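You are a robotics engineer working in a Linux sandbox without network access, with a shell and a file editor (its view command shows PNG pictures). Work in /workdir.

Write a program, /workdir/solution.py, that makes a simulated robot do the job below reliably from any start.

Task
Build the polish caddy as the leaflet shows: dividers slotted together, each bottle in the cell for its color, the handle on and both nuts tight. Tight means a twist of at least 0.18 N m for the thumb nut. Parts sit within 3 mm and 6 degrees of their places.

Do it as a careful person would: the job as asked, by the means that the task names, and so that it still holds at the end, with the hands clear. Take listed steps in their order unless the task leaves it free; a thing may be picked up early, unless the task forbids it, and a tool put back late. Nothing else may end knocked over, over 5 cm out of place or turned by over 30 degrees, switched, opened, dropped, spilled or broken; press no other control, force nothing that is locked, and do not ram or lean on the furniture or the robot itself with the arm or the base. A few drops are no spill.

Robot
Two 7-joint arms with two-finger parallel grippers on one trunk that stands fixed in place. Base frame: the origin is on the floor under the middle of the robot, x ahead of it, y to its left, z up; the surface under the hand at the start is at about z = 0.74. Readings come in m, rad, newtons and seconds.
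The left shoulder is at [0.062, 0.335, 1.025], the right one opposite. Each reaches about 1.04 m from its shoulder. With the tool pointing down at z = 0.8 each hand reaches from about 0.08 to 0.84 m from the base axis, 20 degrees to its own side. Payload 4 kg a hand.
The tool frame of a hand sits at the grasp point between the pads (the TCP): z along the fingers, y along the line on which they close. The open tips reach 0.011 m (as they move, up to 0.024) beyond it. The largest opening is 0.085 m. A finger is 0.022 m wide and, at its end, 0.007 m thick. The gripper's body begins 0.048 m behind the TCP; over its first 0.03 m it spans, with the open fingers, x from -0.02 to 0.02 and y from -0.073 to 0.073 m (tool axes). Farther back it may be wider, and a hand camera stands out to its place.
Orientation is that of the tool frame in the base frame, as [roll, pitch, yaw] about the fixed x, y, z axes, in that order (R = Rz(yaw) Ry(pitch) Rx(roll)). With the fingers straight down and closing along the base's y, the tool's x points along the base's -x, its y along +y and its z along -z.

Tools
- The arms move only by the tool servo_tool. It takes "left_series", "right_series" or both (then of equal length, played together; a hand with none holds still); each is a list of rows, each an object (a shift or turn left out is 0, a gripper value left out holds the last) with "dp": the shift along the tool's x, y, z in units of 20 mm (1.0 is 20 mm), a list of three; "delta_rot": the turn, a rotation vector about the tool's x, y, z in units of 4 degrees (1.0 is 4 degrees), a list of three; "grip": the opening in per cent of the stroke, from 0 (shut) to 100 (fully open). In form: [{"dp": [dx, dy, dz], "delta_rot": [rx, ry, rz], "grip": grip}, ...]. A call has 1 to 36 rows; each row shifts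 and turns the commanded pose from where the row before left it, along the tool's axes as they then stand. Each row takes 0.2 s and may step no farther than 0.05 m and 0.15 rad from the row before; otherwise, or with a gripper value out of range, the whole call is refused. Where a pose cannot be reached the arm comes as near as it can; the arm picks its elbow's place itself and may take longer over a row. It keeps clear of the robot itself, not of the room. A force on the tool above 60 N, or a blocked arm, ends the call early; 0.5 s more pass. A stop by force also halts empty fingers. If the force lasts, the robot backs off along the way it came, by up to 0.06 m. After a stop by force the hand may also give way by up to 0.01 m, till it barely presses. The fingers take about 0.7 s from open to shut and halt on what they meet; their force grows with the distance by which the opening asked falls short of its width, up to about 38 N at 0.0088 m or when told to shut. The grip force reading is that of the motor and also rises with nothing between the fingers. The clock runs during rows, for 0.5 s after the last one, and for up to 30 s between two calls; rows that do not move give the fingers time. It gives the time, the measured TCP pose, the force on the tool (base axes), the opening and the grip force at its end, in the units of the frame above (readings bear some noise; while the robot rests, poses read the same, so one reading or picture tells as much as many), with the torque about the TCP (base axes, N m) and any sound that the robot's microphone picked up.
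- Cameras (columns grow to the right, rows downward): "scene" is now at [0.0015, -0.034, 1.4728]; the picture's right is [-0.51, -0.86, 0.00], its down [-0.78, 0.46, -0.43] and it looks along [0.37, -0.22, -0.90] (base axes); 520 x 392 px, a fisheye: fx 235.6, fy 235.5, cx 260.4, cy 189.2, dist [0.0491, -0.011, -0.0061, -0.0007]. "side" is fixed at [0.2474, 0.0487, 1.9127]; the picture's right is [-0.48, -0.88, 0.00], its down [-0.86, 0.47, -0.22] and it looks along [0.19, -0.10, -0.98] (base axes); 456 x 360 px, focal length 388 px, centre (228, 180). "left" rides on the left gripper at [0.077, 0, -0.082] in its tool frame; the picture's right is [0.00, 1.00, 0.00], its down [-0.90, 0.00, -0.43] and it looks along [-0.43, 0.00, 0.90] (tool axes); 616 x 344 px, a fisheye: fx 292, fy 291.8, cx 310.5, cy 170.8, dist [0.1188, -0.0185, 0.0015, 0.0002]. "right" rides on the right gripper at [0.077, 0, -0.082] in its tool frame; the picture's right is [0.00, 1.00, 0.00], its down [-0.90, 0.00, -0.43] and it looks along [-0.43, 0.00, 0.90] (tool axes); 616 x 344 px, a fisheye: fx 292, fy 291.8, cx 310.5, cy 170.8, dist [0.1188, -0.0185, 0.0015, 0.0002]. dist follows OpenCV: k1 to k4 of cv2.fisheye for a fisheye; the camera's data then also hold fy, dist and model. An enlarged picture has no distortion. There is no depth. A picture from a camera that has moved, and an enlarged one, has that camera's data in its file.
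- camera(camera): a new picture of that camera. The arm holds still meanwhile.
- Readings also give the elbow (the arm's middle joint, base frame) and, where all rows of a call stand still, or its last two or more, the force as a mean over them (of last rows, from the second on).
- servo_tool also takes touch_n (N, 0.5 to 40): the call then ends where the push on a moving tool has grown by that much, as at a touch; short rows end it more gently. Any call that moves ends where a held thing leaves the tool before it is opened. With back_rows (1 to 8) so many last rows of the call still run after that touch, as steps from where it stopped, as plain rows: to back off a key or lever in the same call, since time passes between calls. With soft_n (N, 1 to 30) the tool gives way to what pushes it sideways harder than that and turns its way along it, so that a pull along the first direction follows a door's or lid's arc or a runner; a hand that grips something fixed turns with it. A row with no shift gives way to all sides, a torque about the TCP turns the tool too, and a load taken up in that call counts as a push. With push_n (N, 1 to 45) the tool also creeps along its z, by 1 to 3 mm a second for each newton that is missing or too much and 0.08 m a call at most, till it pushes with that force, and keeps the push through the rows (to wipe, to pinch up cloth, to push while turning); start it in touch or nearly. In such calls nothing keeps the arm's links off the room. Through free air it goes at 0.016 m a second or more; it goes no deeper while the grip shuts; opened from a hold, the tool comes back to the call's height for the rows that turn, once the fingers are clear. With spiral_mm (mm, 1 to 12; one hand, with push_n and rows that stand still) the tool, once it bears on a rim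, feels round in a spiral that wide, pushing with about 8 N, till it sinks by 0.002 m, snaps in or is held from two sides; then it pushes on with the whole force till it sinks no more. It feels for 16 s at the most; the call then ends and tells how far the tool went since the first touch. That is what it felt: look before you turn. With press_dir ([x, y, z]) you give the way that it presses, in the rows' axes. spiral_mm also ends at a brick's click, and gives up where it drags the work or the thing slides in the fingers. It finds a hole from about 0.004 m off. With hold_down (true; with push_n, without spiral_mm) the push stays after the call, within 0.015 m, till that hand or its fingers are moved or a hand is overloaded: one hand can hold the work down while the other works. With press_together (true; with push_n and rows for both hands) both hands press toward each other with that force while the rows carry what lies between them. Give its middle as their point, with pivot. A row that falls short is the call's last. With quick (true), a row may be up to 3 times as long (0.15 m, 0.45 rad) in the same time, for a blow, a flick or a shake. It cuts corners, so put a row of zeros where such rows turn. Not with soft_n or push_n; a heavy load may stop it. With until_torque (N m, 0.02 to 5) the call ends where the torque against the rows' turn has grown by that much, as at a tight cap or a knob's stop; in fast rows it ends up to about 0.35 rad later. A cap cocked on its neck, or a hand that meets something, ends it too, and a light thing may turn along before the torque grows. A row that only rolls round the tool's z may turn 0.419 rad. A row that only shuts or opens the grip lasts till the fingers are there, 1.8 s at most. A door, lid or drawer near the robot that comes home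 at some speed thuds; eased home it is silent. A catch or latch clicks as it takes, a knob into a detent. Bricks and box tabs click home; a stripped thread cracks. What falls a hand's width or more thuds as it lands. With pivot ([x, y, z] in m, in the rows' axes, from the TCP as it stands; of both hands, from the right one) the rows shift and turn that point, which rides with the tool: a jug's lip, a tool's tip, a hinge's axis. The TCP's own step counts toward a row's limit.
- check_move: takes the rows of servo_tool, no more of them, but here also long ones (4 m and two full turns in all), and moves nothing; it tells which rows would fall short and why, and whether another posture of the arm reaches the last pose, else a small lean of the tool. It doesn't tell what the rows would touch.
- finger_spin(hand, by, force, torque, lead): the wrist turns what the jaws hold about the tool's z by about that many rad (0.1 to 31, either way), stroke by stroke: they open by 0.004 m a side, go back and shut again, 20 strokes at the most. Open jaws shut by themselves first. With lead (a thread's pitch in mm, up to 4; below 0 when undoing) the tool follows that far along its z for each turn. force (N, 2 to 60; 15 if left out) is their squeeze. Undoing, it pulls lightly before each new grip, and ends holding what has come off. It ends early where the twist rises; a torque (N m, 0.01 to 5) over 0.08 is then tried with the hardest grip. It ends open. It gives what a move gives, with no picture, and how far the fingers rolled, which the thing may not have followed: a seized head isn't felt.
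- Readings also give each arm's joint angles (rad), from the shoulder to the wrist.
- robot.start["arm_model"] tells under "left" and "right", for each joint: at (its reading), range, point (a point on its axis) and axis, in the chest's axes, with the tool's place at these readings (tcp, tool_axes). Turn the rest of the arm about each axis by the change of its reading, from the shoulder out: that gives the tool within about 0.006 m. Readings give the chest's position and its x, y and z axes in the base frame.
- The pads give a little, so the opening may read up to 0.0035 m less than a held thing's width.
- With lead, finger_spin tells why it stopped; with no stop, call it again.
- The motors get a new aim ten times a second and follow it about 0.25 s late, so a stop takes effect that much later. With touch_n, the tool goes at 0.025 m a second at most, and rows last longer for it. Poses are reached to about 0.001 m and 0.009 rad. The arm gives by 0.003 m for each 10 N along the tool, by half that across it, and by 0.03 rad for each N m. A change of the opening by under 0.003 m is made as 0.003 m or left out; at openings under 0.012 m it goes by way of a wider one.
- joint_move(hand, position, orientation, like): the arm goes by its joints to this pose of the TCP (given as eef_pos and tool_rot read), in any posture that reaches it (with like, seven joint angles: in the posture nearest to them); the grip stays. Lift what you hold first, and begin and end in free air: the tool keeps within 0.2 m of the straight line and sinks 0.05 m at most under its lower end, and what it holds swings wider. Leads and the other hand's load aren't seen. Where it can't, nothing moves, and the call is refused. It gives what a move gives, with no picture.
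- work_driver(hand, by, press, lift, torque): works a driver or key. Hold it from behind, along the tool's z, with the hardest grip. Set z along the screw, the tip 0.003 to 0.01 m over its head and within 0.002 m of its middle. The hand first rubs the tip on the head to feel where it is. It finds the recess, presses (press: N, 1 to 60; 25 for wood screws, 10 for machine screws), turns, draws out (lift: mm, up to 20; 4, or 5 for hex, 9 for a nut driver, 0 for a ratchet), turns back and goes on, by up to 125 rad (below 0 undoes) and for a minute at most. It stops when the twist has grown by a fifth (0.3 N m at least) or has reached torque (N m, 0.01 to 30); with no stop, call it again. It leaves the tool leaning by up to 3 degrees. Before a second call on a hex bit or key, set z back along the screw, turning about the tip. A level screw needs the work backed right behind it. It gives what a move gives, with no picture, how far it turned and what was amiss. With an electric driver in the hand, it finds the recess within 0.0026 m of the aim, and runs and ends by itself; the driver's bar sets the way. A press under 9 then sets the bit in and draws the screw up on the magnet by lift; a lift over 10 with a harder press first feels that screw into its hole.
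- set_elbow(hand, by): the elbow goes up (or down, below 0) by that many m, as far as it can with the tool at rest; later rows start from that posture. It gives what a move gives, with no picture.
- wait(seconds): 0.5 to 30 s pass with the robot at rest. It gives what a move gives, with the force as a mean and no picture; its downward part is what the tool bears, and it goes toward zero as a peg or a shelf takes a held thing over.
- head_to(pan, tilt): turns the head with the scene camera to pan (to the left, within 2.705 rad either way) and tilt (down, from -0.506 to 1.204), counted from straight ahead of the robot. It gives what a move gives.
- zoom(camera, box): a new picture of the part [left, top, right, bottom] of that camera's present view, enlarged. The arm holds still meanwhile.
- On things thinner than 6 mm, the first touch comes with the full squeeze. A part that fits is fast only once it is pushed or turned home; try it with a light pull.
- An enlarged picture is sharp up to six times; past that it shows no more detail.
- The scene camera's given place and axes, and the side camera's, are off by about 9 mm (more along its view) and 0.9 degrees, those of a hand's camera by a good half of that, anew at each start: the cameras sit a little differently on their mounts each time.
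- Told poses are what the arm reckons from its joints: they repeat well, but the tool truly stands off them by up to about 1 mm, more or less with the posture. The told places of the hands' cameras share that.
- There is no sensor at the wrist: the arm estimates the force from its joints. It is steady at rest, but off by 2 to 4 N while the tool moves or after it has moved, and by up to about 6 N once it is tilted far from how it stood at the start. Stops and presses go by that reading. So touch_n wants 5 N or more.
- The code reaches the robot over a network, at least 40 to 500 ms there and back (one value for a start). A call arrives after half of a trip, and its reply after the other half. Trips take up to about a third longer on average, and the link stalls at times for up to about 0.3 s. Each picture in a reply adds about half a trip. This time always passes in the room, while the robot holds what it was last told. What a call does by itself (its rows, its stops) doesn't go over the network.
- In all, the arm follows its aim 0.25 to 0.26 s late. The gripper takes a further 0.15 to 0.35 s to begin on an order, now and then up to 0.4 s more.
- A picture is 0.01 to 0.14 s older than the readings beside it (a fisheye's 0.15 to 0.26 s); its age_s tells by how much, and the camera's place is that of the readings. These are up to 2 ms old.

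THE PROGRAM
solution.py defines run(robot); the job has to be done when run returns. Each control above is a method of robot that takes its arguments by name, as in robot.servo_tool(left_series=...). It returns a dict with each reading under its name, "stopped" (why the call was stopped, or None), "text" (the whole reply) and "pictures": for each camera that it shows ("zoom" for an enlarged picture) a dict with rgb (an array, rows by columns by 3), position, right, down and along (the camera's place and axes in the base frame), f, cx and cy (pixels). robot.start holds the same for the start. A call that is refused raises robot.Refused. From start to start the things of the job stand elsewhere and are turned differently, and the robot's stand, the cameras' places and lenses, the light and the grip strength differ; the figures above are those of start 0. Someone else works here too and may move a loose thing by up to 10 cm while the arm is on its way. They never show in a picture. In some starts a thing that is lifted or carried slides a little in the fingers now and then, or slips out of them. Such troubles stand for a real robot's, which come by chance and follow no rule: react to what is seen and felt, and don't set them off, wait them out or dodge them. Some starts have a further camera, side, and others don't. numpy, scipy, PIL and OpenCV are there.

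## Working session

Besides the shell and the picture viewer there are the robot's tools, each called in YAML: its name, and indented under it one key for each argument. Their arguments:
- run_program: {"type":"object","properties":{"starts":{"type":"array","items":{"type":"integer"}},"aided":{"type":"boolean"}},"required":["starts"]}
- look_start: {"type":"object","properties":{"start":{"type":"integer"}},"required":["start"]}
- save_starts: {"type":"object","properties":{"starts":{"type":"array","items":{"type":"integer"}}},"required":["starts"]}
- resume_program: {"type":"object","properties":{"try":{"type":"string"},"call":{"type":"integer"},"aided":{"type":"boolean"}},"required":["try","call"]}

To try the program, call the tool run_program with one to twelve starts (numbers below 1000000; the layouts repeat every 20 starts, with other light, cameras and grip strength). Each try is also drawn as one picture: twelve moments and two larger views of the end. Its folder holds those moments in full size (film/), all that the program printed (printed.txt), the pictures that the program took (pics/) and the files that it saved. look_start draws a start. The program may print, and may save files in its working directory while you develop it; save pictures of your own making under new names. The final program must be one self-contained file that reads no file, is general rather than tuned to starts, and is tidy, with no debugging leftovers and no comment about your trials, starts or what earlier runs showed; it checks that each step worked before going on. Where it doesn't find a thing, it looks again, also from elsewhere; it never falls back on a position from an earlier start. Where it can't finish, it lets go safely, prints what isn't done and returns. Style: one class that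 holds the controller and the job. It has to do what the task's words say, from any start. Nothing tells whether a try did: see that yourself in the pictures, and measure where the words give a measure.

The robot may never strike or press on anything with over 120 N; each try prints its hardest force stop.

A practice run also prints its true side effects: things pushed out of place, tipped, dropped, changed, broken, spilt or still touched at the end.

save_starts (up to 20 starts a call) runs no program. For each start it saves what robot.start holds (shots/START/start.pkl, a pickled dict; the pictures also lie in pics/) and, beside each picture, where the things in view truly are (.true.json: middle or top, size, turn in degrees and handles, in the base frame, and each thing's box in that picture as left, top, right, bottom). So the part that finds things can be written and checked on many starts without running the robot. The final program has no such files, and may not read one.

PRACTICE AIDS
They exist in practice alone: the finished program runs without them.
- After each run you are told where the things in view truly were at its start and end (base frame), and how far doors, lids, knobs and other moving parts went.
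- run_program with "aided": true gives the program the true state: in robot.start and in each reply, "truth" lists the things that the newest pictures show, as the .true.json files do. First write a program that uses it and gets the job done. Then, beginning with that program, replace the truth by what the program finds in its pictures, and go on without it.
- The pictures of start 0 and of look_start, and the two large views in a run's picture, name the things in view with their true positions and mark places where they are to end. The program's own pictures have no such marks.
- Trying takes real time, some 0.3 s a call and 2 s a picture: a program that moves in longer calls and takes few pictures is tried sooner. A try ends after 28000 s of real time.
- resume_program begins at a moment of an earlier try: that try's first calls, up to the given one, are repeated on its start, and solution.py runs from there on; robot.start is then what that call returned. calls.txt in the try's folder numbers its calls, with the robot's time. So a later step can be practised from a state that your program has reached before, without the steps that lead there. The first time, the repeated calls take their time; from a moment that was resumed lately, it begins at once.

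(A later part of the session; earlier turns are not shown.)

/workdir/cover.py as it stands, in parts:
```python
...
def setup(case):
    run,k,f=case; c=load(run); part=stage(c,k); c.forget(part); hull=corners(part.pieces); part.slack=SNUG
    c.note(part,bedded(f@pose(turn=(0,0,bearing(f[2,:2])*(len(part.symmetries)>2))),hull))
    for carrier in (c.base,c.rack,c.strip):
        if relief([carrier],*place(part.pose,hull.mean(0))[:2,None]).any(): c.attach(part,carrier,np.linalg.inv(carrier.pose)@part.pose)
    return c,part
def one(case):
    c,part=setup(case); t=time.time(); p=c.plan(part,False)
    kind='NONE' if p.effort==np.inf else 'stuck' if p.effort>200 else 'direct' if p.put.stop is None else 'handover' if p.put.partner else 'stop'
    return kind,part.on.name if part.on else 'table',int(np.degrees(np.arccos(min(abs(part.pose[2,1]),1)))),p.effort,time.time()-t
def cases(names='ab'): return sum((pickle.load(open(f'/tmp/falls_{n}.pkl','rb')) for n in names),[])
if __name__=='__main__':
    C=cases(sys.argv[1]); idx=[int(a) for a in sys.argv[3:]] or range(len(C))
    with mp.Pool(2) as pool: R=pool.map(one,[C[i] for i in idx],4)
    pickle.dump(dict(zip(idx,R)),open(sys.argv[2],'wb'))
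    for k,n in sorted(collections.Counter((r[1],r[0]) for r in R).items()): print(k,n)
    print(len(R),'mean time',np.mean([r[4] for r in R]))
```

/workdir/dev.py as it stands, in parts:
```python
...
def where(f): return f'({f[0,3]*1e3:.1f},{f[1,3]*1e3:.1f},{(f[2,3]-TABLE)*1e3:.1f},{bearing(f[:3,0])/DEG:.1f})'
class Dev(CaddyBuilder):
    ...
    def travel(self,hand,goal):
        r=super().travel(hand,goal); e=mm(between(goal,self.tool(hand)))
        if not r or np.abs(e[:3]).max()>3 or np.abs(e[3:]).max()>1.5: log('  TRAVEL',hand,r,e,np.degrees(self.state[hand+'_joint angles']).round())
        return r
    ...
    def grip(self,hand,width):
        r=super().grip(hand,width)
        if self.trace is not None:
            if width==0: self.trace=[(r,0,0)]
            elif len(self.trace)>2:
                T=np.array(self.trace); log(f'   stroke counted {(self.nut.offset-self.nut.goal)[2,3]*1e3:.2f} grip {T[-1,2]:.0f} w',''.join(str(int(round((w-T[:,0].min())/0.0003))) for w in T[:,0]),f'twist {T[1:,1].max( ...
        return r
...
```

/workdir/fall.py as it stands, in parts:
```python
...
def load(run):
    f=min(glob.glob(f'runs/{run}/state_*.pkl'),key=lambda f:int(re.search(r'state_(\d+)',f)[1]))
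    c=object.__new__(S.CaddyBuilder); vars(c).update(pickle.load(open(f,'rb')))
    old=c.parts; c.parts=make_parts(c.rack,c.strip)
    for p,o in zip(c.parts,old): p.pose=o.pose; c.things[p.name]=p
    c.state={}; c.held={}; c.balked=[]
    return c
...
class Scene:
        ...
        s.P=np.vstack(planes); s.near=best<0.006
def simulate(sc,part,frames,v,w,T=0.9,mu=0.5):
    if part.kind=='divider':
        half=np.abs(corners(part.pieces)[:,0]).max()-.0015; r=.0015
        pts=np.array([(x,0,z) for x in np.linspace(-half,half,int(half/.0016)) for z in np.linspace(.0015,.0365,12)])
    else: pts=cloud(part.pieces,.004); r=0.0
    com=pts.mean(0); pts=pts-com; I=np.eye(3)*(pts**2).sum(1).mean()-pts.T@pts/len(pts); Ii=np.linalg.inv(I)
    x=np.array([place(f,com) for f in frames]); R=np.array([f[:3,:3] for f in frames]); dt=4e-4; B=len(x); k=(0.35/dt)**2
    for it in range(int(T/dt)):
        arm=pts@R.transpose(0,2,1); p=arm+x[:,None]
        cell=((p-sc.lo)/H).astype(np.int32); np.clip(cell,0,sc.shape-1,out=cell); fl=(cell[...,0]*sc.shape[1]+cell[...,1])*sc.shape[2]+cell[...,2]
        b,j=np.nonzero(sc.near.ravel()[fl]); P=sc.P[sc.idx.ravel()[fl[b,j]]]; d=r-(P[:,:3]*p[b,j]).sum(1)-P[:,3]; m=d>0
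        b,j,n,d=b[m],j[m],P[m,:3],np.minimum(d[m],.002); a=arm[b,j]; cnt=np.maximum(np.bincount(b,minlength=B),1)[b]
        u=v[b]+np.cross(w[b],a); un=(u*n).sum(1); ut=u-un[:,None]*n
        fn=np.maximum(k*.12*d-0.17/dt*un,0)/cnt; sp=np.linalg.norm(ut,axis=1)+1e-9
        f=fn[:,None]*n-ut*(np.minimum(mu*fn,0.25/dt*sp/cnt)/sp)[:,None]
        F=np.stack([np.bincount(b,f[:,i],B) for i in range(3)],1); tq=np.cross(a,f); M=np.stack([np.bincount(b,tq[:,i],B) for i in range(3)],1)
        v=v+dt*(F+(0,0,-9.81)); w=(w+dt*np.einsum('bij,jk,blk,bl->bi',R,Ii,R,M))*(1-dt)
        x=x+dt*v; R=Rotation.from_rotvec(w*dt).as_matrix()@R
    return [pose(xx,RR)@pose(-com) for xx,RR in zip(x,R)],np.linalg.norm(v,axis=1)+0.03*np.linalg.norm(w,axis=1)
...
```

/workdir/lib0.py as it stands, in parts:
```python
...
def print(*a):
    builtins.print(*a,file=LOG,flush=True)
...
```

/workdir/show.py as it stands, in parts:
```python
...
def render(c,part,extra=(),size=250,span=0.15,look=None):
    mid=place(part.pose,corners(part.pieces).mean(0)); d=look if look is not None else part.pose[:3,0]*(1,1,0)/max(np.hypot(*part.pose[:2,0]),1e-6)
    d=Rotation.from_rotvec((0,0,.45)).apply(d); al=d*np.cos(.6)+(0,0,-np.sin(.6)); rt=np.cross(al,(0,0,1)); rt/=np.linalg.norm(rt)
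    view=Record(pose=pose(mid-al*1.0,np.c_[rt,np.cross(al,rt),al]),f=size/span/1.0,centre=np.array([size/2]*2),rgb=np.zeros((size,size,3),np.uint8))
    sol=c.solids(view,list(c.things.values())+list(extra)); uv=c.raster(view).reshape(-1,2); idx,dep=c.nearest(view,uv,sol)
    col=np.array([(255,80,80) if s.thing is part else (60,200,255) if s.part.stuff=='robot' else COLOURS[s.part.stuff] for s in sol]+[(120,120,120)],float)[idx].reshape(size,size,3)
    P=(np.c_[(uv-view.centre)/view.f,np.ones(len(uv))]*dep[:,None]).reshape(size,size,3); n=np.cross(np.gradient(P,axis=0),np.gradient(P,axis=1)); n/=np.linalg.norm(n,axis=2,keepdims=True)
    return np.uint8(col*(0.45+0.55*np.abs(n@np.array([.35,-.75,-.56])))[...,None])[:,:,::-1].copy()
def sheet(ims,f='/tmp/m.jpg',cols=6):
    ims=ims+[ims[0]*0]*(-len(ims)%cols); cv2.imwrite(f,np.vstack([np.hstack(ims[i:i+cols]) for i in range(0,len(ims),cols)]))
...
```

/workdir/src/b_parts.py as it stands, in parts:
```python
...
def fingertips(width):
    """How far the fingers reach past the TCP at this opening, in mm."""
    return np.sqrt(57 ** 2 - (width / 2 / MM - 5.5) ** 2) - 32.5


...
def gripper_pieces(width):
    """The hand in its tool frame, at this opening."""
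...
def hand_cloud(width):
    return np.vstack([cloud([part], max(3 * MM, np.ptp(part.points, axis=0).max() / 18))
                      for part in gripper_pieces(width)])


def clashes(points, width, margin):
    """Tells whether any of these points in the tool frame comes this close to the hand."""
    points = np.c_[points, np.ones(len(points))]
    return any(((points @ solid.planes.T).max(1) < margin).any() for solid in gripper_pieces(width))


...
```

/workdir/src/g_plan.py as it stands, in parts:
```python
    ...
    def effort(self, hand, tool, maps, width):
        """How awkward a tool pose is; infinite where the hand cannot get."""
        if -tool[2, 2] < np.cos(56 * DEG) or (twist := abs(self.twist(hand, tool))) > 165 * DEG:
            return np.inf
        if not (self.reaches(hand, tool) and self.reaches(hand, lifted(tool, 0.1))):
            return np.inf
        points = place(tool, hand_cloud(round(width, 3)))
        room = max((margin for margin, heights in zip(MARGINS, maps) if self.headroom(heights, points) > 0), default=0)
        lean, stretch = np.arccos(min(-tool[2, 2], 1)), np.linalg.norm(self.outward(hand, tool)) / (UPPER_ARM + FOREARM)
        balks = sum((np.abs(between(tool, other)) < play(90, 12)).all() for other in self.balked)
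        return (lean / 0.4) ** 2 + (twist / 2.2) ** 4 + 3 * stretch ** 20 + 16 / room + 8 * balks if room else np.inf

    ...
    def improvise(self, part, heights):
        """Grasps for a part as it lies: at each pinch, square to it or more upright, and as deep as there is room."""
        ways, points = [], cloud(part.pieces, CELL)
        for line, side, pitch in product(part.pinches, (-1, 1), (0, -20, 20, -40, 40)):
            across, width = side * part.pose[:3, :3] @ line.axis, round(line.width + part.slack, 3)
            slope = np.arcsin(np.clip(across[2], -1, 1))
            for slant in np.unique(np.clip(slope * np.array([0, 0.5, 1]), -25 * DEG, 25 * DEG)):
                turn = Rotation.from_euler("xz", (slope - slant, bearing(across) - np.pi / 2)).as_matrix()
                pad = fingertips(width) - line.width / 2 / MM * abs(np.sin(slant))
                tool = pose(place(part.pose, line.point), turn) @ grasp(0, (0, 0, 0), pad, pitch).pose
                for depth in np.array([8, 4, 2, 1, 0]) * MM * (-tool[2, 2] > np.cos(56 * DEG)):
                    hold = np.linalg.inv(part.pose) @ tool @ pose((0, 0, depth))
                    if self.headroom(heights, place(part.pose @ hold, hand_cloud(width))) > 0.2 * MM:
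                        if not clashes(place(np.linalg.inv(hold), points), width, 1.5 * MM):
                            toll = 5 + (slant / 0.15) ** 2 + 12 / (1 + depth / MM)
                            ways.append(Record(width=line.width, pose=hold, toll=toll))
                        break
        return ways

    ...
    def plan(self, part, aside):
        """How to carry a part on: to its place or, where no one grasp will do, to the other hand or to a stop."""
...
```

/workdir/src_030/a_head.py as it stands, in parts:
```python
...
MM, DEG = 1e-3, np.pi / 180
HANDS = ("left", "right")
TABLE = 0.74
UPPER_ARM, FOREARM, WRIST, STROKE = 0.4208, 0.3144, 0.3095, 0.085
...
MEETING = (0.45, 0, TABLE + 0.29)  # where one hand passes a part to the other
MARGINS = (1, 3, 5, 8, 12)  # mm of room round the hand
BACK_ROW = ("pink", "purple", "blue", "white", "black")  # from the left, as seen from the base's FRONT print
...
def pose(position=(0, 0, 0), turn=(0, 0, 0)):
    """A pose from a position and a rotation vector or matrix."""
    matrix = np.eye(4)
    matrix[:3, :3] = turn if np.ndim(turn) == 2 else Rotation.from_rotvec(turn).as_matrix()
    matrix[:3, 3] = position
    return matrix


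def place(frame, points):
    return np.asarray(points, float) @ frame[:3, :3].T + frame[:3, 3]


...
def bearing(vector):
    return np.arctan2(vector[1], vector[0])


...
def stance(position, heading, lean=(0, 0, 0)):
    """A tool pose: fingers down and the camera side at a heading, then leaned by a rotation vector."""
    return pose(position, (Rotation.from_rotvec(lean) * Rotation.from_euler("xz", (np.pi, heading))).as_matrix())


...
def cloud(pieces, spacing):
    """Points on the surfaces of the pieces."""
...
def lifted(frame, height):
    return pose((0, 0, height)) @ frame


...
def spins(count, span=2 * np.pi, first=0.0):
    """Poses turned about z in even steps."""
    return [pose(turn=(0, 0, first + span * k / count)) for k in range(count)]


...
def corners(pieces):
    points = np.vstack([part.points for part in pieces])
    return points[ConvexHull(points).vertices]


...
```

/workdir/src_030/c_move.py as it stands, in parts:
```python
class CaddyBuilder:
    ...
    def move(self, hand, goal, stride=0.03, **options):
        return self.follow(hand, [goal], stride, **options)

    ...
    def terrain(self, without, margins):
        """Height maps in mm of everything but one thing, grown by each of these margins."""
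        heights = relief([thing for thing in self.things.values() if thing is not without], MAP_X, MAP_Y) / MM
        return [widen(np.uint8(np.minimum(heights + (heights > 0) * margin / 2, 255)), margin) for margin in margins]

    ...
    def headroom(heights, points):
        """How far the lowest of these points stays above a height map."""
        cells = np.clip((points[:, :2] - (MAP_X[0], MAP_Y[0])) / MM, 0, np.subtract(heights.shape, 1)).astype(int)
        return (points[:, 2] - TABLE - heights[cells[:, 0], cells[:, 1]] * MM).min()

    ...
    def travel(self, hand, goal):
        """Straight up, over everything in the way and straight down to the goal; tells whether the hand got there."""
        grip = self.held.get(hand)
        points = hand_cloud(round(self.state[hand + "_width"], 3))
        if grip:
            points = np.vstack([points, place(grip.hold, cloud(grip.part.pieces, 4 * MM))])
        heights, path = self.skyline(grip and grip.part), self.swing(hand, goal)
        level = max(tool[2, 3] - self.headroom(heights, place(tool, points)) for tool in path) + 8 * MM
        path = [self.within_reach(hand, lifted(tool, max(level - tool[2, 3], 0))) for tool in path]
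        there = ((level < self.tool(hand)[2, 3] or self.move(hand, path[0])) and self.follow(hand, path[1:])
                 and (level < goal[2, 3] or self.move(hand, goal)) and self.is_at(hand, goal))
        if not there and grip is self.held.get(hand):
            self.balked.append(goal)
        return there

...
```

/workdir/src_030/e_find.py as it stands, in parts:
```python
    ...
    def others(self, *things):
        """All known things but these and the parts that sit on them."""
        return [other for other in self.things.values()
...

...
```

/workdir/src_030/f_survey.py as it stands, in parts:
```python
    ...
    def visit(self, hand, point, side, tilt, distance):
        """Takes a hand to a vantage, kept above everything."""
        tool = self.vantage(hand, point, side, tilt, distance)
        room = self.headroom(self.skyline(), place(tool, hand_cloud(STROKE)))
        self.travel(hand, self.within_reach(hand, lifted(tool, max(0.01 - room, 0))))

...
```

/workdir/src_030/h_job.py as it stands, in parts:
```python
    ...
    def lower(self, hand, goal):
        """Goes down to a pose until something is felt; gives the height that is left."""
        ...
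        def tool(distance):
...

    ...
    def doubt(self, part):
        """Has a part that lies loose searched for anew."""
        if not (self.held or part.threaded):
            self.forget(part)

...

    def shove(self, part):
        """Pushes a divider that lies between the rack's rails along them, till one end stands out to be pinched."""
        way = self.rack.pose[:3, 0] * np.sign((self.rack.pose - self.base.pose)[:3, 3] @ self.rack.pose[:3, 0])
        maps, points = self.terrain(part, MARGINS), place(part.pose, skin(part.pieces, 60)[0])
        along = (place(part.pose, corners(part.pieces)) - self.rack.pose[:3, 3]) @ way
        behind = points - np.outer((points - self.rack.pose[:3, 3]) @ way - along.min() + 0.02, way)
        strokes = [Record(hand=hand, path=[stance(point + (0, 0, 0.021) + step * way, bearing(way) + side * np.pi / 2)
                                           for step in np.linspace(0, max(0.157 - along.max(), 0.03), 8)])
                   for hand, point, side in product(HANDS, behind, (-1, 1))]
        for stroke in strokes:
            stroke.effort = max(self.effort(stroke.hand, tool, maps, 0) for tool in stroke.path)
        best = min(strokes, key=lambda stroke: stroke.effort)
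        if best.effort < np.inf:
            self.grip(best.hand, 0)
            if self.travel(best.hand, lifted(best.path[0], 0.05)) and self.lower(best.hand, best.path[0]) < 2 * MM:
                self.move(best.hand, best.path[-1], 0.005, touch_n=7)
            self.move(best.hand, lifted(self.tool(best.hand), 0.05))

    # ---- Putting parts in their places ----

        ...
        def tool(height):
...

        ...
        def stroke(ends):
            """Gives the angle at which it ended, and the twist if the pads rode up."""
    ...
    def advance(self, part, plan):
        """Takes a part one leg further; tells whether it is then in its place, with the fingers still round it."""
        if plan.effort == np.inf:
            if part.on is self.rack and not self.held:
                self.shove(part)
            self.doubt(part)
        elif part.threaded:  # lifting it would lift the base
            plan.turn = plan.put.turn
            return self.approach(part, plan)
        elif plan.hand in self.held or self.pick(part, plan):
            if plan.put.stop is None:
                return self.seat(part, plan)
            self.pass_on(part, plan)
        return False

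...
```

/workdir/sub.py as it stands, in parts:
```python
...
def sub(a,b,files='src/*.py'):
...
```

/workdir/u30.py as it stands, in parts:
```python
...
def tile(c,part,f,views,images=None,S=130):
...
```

```bash
cd /workdir && python3 - <<'EOF'
from sub import sub
import re
s=open('src/h_job.py').read()
a=s.index('    def shove(self, part):'); b=s.index('    # ---- Putting parts in their places')
s=s[:a]+'''    def shove(self, part):
        """Pushes a part that cannot be grasped where it lies to where it has more room."""
        if stroke := self.plan_stroke(part):
            hand, start, end = stroke.hand, stroke.path[0], stroke.path[-1]
            self.grip(hand, 0)
            if self.travel(hand, lifted(start, 0.05)) and self.lower(hand, start) < 2 * MM:
                self.move(hand, end, 0.005, touch_n=7)
                self.move(hand, pose(-3 * MM * stroke.way) @ self.tool(hand))
            self.move(hand, lifted(self.tool(hand), 0.05))

'''+s[b:]
open('src/h_job.py','w').write(s)
sub('''            if part.on is self.rack and not self.held:
                self.shove(part)''','''            if not (self.held or part.threaded):
                self.shove(part)''')
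sub('''        """How far the lowest of these points stays above a height map."""''','''        """How far each of these points stays above a height map."""''')
sub('''        return (points[:, 2] - TABLE - heights[cells[:, 0], cells[:, 1]] * MM).min()''','''        return points[:, 2] - TABLE - heights[cells[:, 0], cells[:, 1]] * MM''')
sub('''self.headroom(heights, place(tool, points)) for''','''self.headroom(heights, place(tool, points)).min() for''')
sub('''place(tool, hand_cloud(STROKE)))''','''place(tool, hand_cloud(STROKE))).min()''')
sub('''        room = max((margin for margin, heights in zip(MARGINS, maps) if self.headroom(heights, points) > 0), default=0)
''','''        room = max(margin * (self.headroom(heights, points).min() > 0) for margin, heights in zip(MARGINS, maps))
''')
sub('''                for depth in np.array([8, 4, 2, 1, 0]) * MM * (-tool[2, 2] > np.cos(56 * DEG)):
                    hold = np.linalg.inv(part.pose) @ tool @ pose((0, 0, depth))
                    if self.headroom(heights, place(part.pose @ hold, hand_cloud(width))) > 0.2 * MM:
                        if not clashes(place(np.linalg.inv(hold), points), width, 1.5 * MM):
                            toll = 5 + (slant / 0.15) ** 2 + 12 / (1 + depth / MM)
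                            ways.append(Record(width=line.width, pose=hold, toll=toll))
                        break
''','''                for depth in (8, 4, 2, 1, 0) if -tool[2, 2] > np.cos(STEEPEST) else ():
                    hold = np.linalg.inv(part.pose) @ tool @ pose((0, 0, depth * MM))
                    if (self.headroom(heights, place(part.pose @ hold, hand_cloud(width))).min() > 0.2 * MM
                            and not clashes(place(np.linalg.inv(hold), points), width, 1.5 * MM)):
                        ways.append(Record(width=line.width, pose=hold, toll=5 + 40 * slant ** 2 + 12 / (1 + depth)))
                        break
''')
sub('''np.cos(56 * DEG) or''','''np.cos(STEEPEST) or''')
sub('''MARGINS = (1, 3''','''STEEPEST = 56 * DEG  # the most that a hand leans at a part
MARGINS = (1, 3''')
open('src/g_plan.py','a').write('''
    def shifts(self, part, points, maps):
        """Level ways and distances by which a part can slide to more room, best first."""
        def room(spots):
            return min((self.headroom(maps[-1], spots) > 0).mean() * size, 0.05)

        def outside(spots):
            return (self.bounds @ (*spots.mean(0)[:2], 1)).max()

        found, bare, size = [], self.terrain(part, [0])[0], np.ptp(corners(part.pieces), axis=0).max()
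        length = np.linalg.svd(points - points.mean(0), full_matrices=False)[2][0]
        sunk, limit = min(self.headroom(bare, points).min(), 0) - 2 * MM, max(outside(points), 0.03)
        for turn, axis in product(spins(24), (length, (part.on or self.rack).pose[:3, 0])):
            way = turn[:3, :3] @ (np.cos(bearing(axis)), np.sin(bearing(axis)), 0)
            for distance in np.arange(5, 130, 5) * MM:
                spots = points + distance * way
                if self.headroom(bare, spots).min() < sunk or outside(spots) > limit:
                    break
                found.append((room(spots) - room(points) - 0.1 * distance + 0.01 * abs(way @ length), way, distance))
        return [shift[1:] for shift in sorted(found, key=lambda shift: -shift[0]) if shift[0] > 0.01]

    def plan_stroke(self, part):
        """How shut fingers can push a part from behind to more room; None where they cannot."""
        maps, points = self.terrain(part, MARGINS), place(part.pose, cloud(part.pieces, 2 * MM))
        for way, distance in self.shifts(part, points[::len(points) // 500 + 1], maps)[:150]:
            strokes = []
            for aside, turn in product(np.arange(-12, 13, 4) * MM, np.arange(4) * np.pi / 2):
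                track = stance(points.mean(0), bearing(way)) @ pose((0, aside, 0))
                along, across, _ = place(np.linalg.inv(track), points).T
                rear = points[(np.abs(across) < 0.012) & (along < along[np.abs(across) < 0.012].min() + 5 * MM)]
                start = (*place(track, (along[np.abs(across) < 0.012].min() - 0.018, 0, 0))[:2], rear[:, 2].min() + 0.02)
                path = [stance(start + step * way, bearing(way) + turn) for step in np.linspace(0, distance + 0.01, 12)]
                short = 0.5 * MM - min(self.headroom(maps[0], place(tool, hand_cloud(0))).min() for tool in path)
                path = [lifted(tool, max(short, 0)) for tool in path]
                if (path[0][2, 3] - fingertips(0) * MM < rear[:, 2].max() - 2 * MM
                        and not clashes(place(np.linalg.inv(path[0]), points), 0, 2 * MM)):
                    strokes += [Record(hand=hand, path=path, way=way, effort=400 * (abs(aside) + max(short, 0))
                                       + max(self.effort(hand, tool, maps, 0) for tool in path)) for hand in HANDS]
            best = min(strokes, key=lambda stroke: stroke.effort, default=None)
            if best and best.effort < np.inf:
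                return best
        return None
''')
EOF
./mk.sh; python3 - <<'EOF'
s=open('/workdir/fall.py').read()
s=s.replace("def simulate(sc,part,frames,v,w,T=0.9,mu=0.5):","def simulate(sc,part,frames,v,w,T=0.9,mu=0.5,stroke=None):")
s=s.replace("""        b,j,n,d=b[m],j[m],P[m,:3],np.minimum(d[m],.002); a=arm[b,j]; cnt=np.maximum(np.bincount(b,minlength=B),1)[b]
        u=v[b]+np.cross(w[b],a); un""","""        b,j,n,d=b[m],j[m],P[m,:3],np.minimum(d[m],.002); fv=np.zeros((len(b),3))
        if stroke is not None and it*dt<T-.3:
            if it==0: gone=0; total=np.linalg.norm((stroke.path[-1]-stroke.path[0])[:3,3]); fing=gripper_pieces(0)[4:]; jam=False; stroke.jam=None
            speed=.08*(gone<total and not jam and it*dt>.1); gone+=speed*dt; tool=pose(gone*stroke.way)@stroke.path[0]; loc=place(np.linalg.inv(tool),p[0])
            for hx,hy,z0,z1 in((.0115,.0075,.018,.0242),(.0115,.014,-.014,.0182)):
                e=np.c_[np.abs(loc[:,0])-hx,np.abs(loc[:,1])-hy,loc[:,2]-z1,z0-loc[:,2]]; jj=np.flatnonzero(e.max(1)<r+1e-4)
                if len(jj):
                    q=e[jj,:3].argmax(1); nn=np.zeros((len(jj),3)); nn[np.arange(len(jj)),q]=np.where(q==2,1,np.sign(loc[jj,np.minimum(q,1)])); dd=r+1e-4-e[jj,:3].max(1)
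                    if dd.max()>.0022 and not jam: jam=True; stroke.jam=gone/total
                    b=np.r_[b,jj*0]; j=np.r_[j,jj]; n=np.vstack([n,nn@tool[:3,:3].T]); d=np.r_[d,np.minimum(dd,.002)]; fv=np.vstack([fv,np.tile(speed*stroke.way,(len(jj),1))])
        a=arm[b,j]; cnt=np.maximum(np.bincount(b,minlength=B),1)[b]
        u=v[b]+np.cross(w[b],a)-fv; un""")
open('/workdir/fall.py','w').write(s)
s=open('/workdir/cover.py').read()
s=s.replace("""def one(case):
    c,part=setup(case); t=time.time(); p=c.plan(part,False)
""","""def one(case):
    t=time.time(); hist=[]
    for tries in range(4):
        c,part=setup(case); p=c.plan(part,False)
        if p.effort<np.inf or tries==3: break
        st=c.plan_stroke(part)
        if not st: break
        mid=place(part.pose,corners(part.pieces).mean(0)); L=np.linalg.norm((st.path[-1]-st.path[0])[:3,3])
        sc=Scene(c.others(part),np.r_[mid[:2]-.3,TABLE-.006],np.r_[mid[:2]+.3,TABLE+.17])
        f=simulate(sc,part,[part.pose],np.zeros((1,3)),np.zeros((1,3)),L/.08+.55,stroke=st)[0][0]; hist.append((case[2],st)); case=(*case[:2],f)
""").replace("p.effort,time.time()-t","p.effort,time.time()-t,hist,case,getattr(getattr(p,'grasp',0),'toll',None)").replace("Counter((r[1],r[0]) for","Counter((r[1],r[0],len(r[5])) for")
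open('/workdir/cover.py','w').write(s)
EOF
export OMP_NUM_THREADS=1 OPENBLAS_NUM_THREADS=1; time timeout 570 python3 cover.py ab /tmp/cov2.pkl $(python3 -c "
import pickle
print(*[i for i,r in pickle.load(open('/tmp/cov0.pkl','rb')).items() if r[0] in('NONE','stuck')][::2])")
```

```text
1735 solution.py
('base', 'NONE', 0) 1
('base', 'NONE', 3) 1
('base', 'handover', 0) 8
('rack', 'NONE', 0) 3
('rack', 'NONE', 3) 10
('rack', 'handover', 0) 14
('rack', 'handover', 1) 3
('rack', 'handover', 2) 1
('rack', 'stop', 0) 1
('table', 'NONE', 0) 8
('table', 'NONE', 1) 1
('table', 'NONE', 2) 2
('table', 'NONE', 3) 6
('table', 'handover', 0) 8
('table', 'handover', 1) 18
('table', 'handover', 3) 1
86 mean time 4.1854084730148315
real	3m2.058s
user	5m56.858s
sys	0m0.983s
```

```bash
cd /workdir && cat > show2.py <<'EOF'
from show import *
R=pickle.load(open(sys.argv[1],'rb')); sel=[i for i,r in R.items() if r[0] in('NONE','stuck') and len(r[5]) in eval(sys.argv[2])][eval(f'slice({sys.argv[3]})')]; ims=[]
for i in sel:
    r=R[i]; run,k,f=r[6]; row=[]
    for g,st in r[5][:2]+[(f,None)]:
        c,part=setup((run,k,g)); ex=[Record(pose=t,pieces=gripper_pieces(0)[4:6]+gripper_pieces(0)[7:9]) for t in (st.path[0],st.path[-1])] if st else []
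        im=render(c,part,ex,span={0:.3,15:.42}.get(k,.2)); cv2.putText(im,f'{i} {r[1]} n{len(r[5])} '+(f'jam {st.jam}'[:8] if st else ''),(3,14),0,.5,(0,255,255),1); row.append(im)
    ims+=row if not r[5] else row+[row[0]*0]*(3-len(row))
sheet(ims)
EOF
python3 show2.py /tmp/cov2.pkl "(1,2,3)" "0,20,2"; cp /tmp/m.jpg /tmp/m1.jpg;  python3 show2.py /tmp/cov2.pkl "(0,)" "0,30"
```

```text
(no output)
```

View /tmp/m1.jpg

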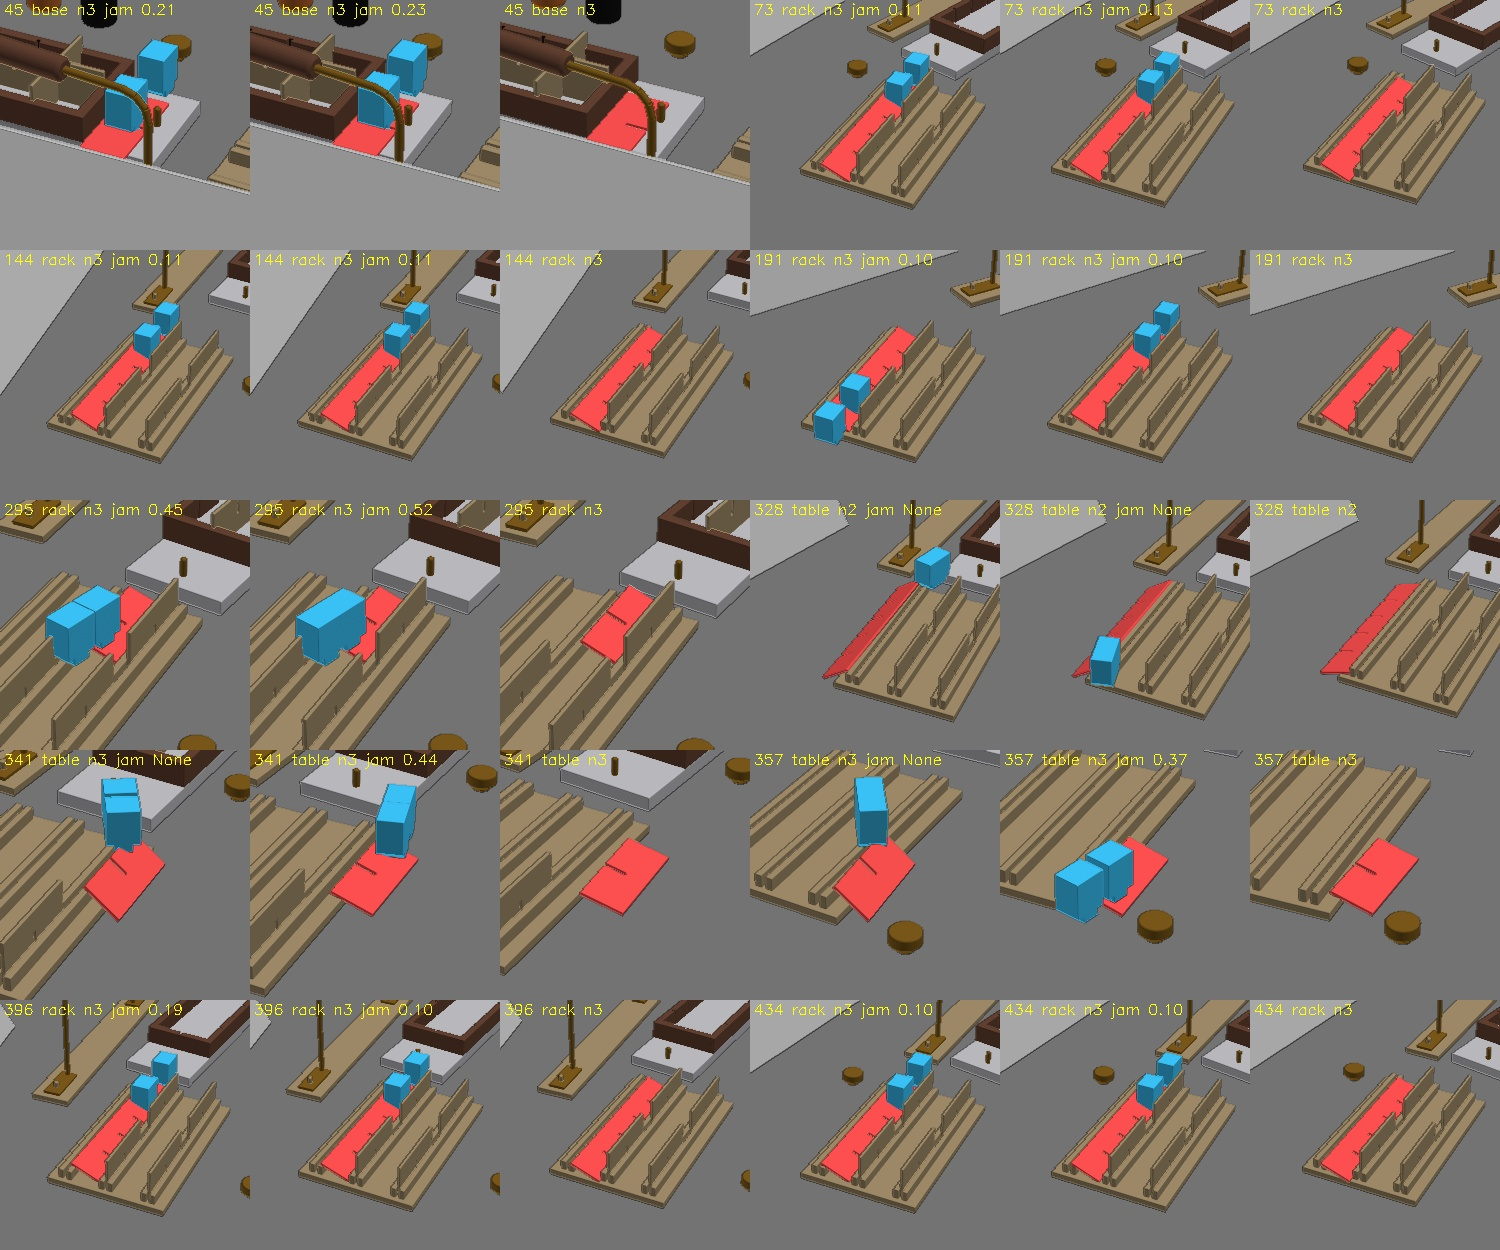

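View /tmp/m.jpg

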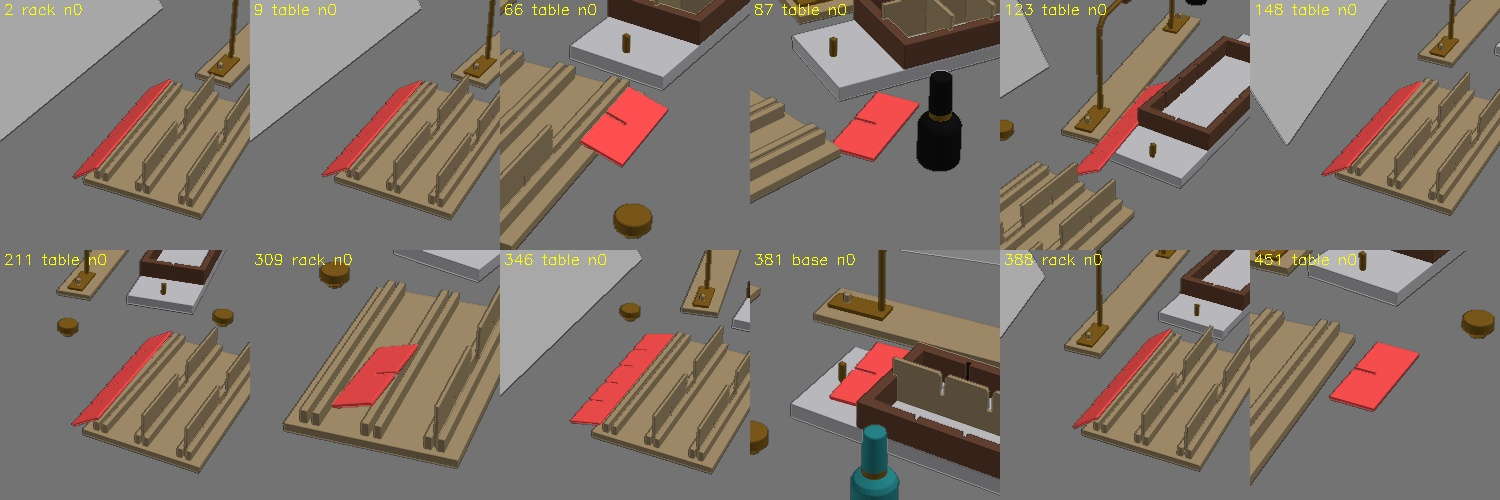

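```bash
cd /workdir && python3 - <<'EOF'
from sub import sub
s=open('src/g_plan.py').read()
a=s.index('    def shifts(self'); b=s.index('    def plan_stroke')
s=s[:a]+'''    def shifts(self, part, points, maps):
        """Level ways and distances by which a part can slide to where there is room for the fingers, best first."""
        def room(shift):
            return min(sum(self.headroom(maps[-1], pair + shift).min() > -MM for pair in fingers), 4)

        def outside(spots):
            return (self.bounds @ (*spots.mean(0)[:2], 1)).max()

        fingers, found, bare = [], [], self.terrain(part, [0])[0]
        for line in part.pinches:
            if abs((across := part.pose[:3, :3] @ line.axis)[2]) < 0.75:
                lowest = place(part.pose, line.point) - (0, 0, abs(across[2]) * line.width / 2)
                fingers.append(lowest + np.outer((-1, 1), across * (1, 1, 0)) * (line.width / 2 + 0.01))
        length = np.linalg.svd(points - points.mean(0), full_matrices=False)[2][0]
        sunk, limit = min(self.headroom(bare, points).min(), 0) - 2 * MM, max(outside(points), 0.03)
        for turn, axis in product(spins(24), (length, (part.on or self.rack).pose[:3, 0])):
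            way, merits = turn[:3, :3] @ (np.cos(bearing(axis)), np.sin(bearing(axis)), 0), {}
            for distance in np.arange(10, 140, 5) * MM:
                if self.headroom(bare, spots := points + distance * way).min() < sunk or outside(spots) > limit:
                    break
                merits[distance] = room(distance * way) - 10 * distance + 2 * abs(way @ length)
            found += [(merits[distance], way, distance) for distance in sorted(merits, key=merits.get)[::-3][:3]]
        return [shift[1:] for shift in sorted(found, key=lambda shift: -shift[0])]

'''+s[b:]
open('src/g_plan.py','w').write(s)
sub("maps)[:150]:","maps):")
s=open('/workdir/fall.py').read()
s=s.replace("fv=np.zeros((len(b),3))","fv=np.zeros((len(b),3)); n0=len(b)").replace("a=arm[b,j]; cnt=np.maximum(np.bincount(b,minlength=B),1)[b]","a=arm[b,j]; cnt=np.r_[np.bincount(b[:n0],minlength=B)[b[:n0]],np.full(len(b)-n0,len(b)-n0)]")
open('/workdir/fall.py','w').write(s)
EOF
./mk.sh; export OMP_NUM_THREADS=1 OPENBLAS_NUM_THREADS=1; time timeout 570 python3 cover.py ab /tmp/cov3.pkl $(python3 -c "
import pickle
print(*[i for i,r in pickle.load(open('/tmp/cov2.pkl','rb')).items() if r[0] in('NONE','stuck') or r[5]])")
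```

```text
1739 solution.py
('rack', 'NONE', 3) 2
('rack', 'handover', 1) 17
('rack', 'handover', 2) 1
('table', 'NONE', 3) 1
('table', 'handover', 1) 27
('table', 'handover', 2) 5
('table', 'handover', 3) 2
55 mean time 5.256625639308583
real	2m27.655s
user	4m46.776s
sys	0m0.812s
```

```bash
cd /workdir; wc -l src/*.py; cat mk.sh
```

```text
  216 src/a_head.py
  165 src/b_parts.py
  192 src/c_move.py
  174 src/d_fit.py
  164 src/e_find.py
  106 src/ee_fallen.py
  136 src/f_survey.py
  157 src/g_plan.py
  305 src/h_job.py
    4 src/z_run.py
 1619 total
#!/bin/bash
cd /workdir; export LC_ALL=C
if [ "$1" = final ]; then cat src/[a-z]*_*.py > solution.py; else cat src/[a-y]*_*.py dev.py $1 > solution.py; fi
python3 -m pyflakes solution.py 2>/dev/null; python3 -c "import solution"; wc -l solution.py
```

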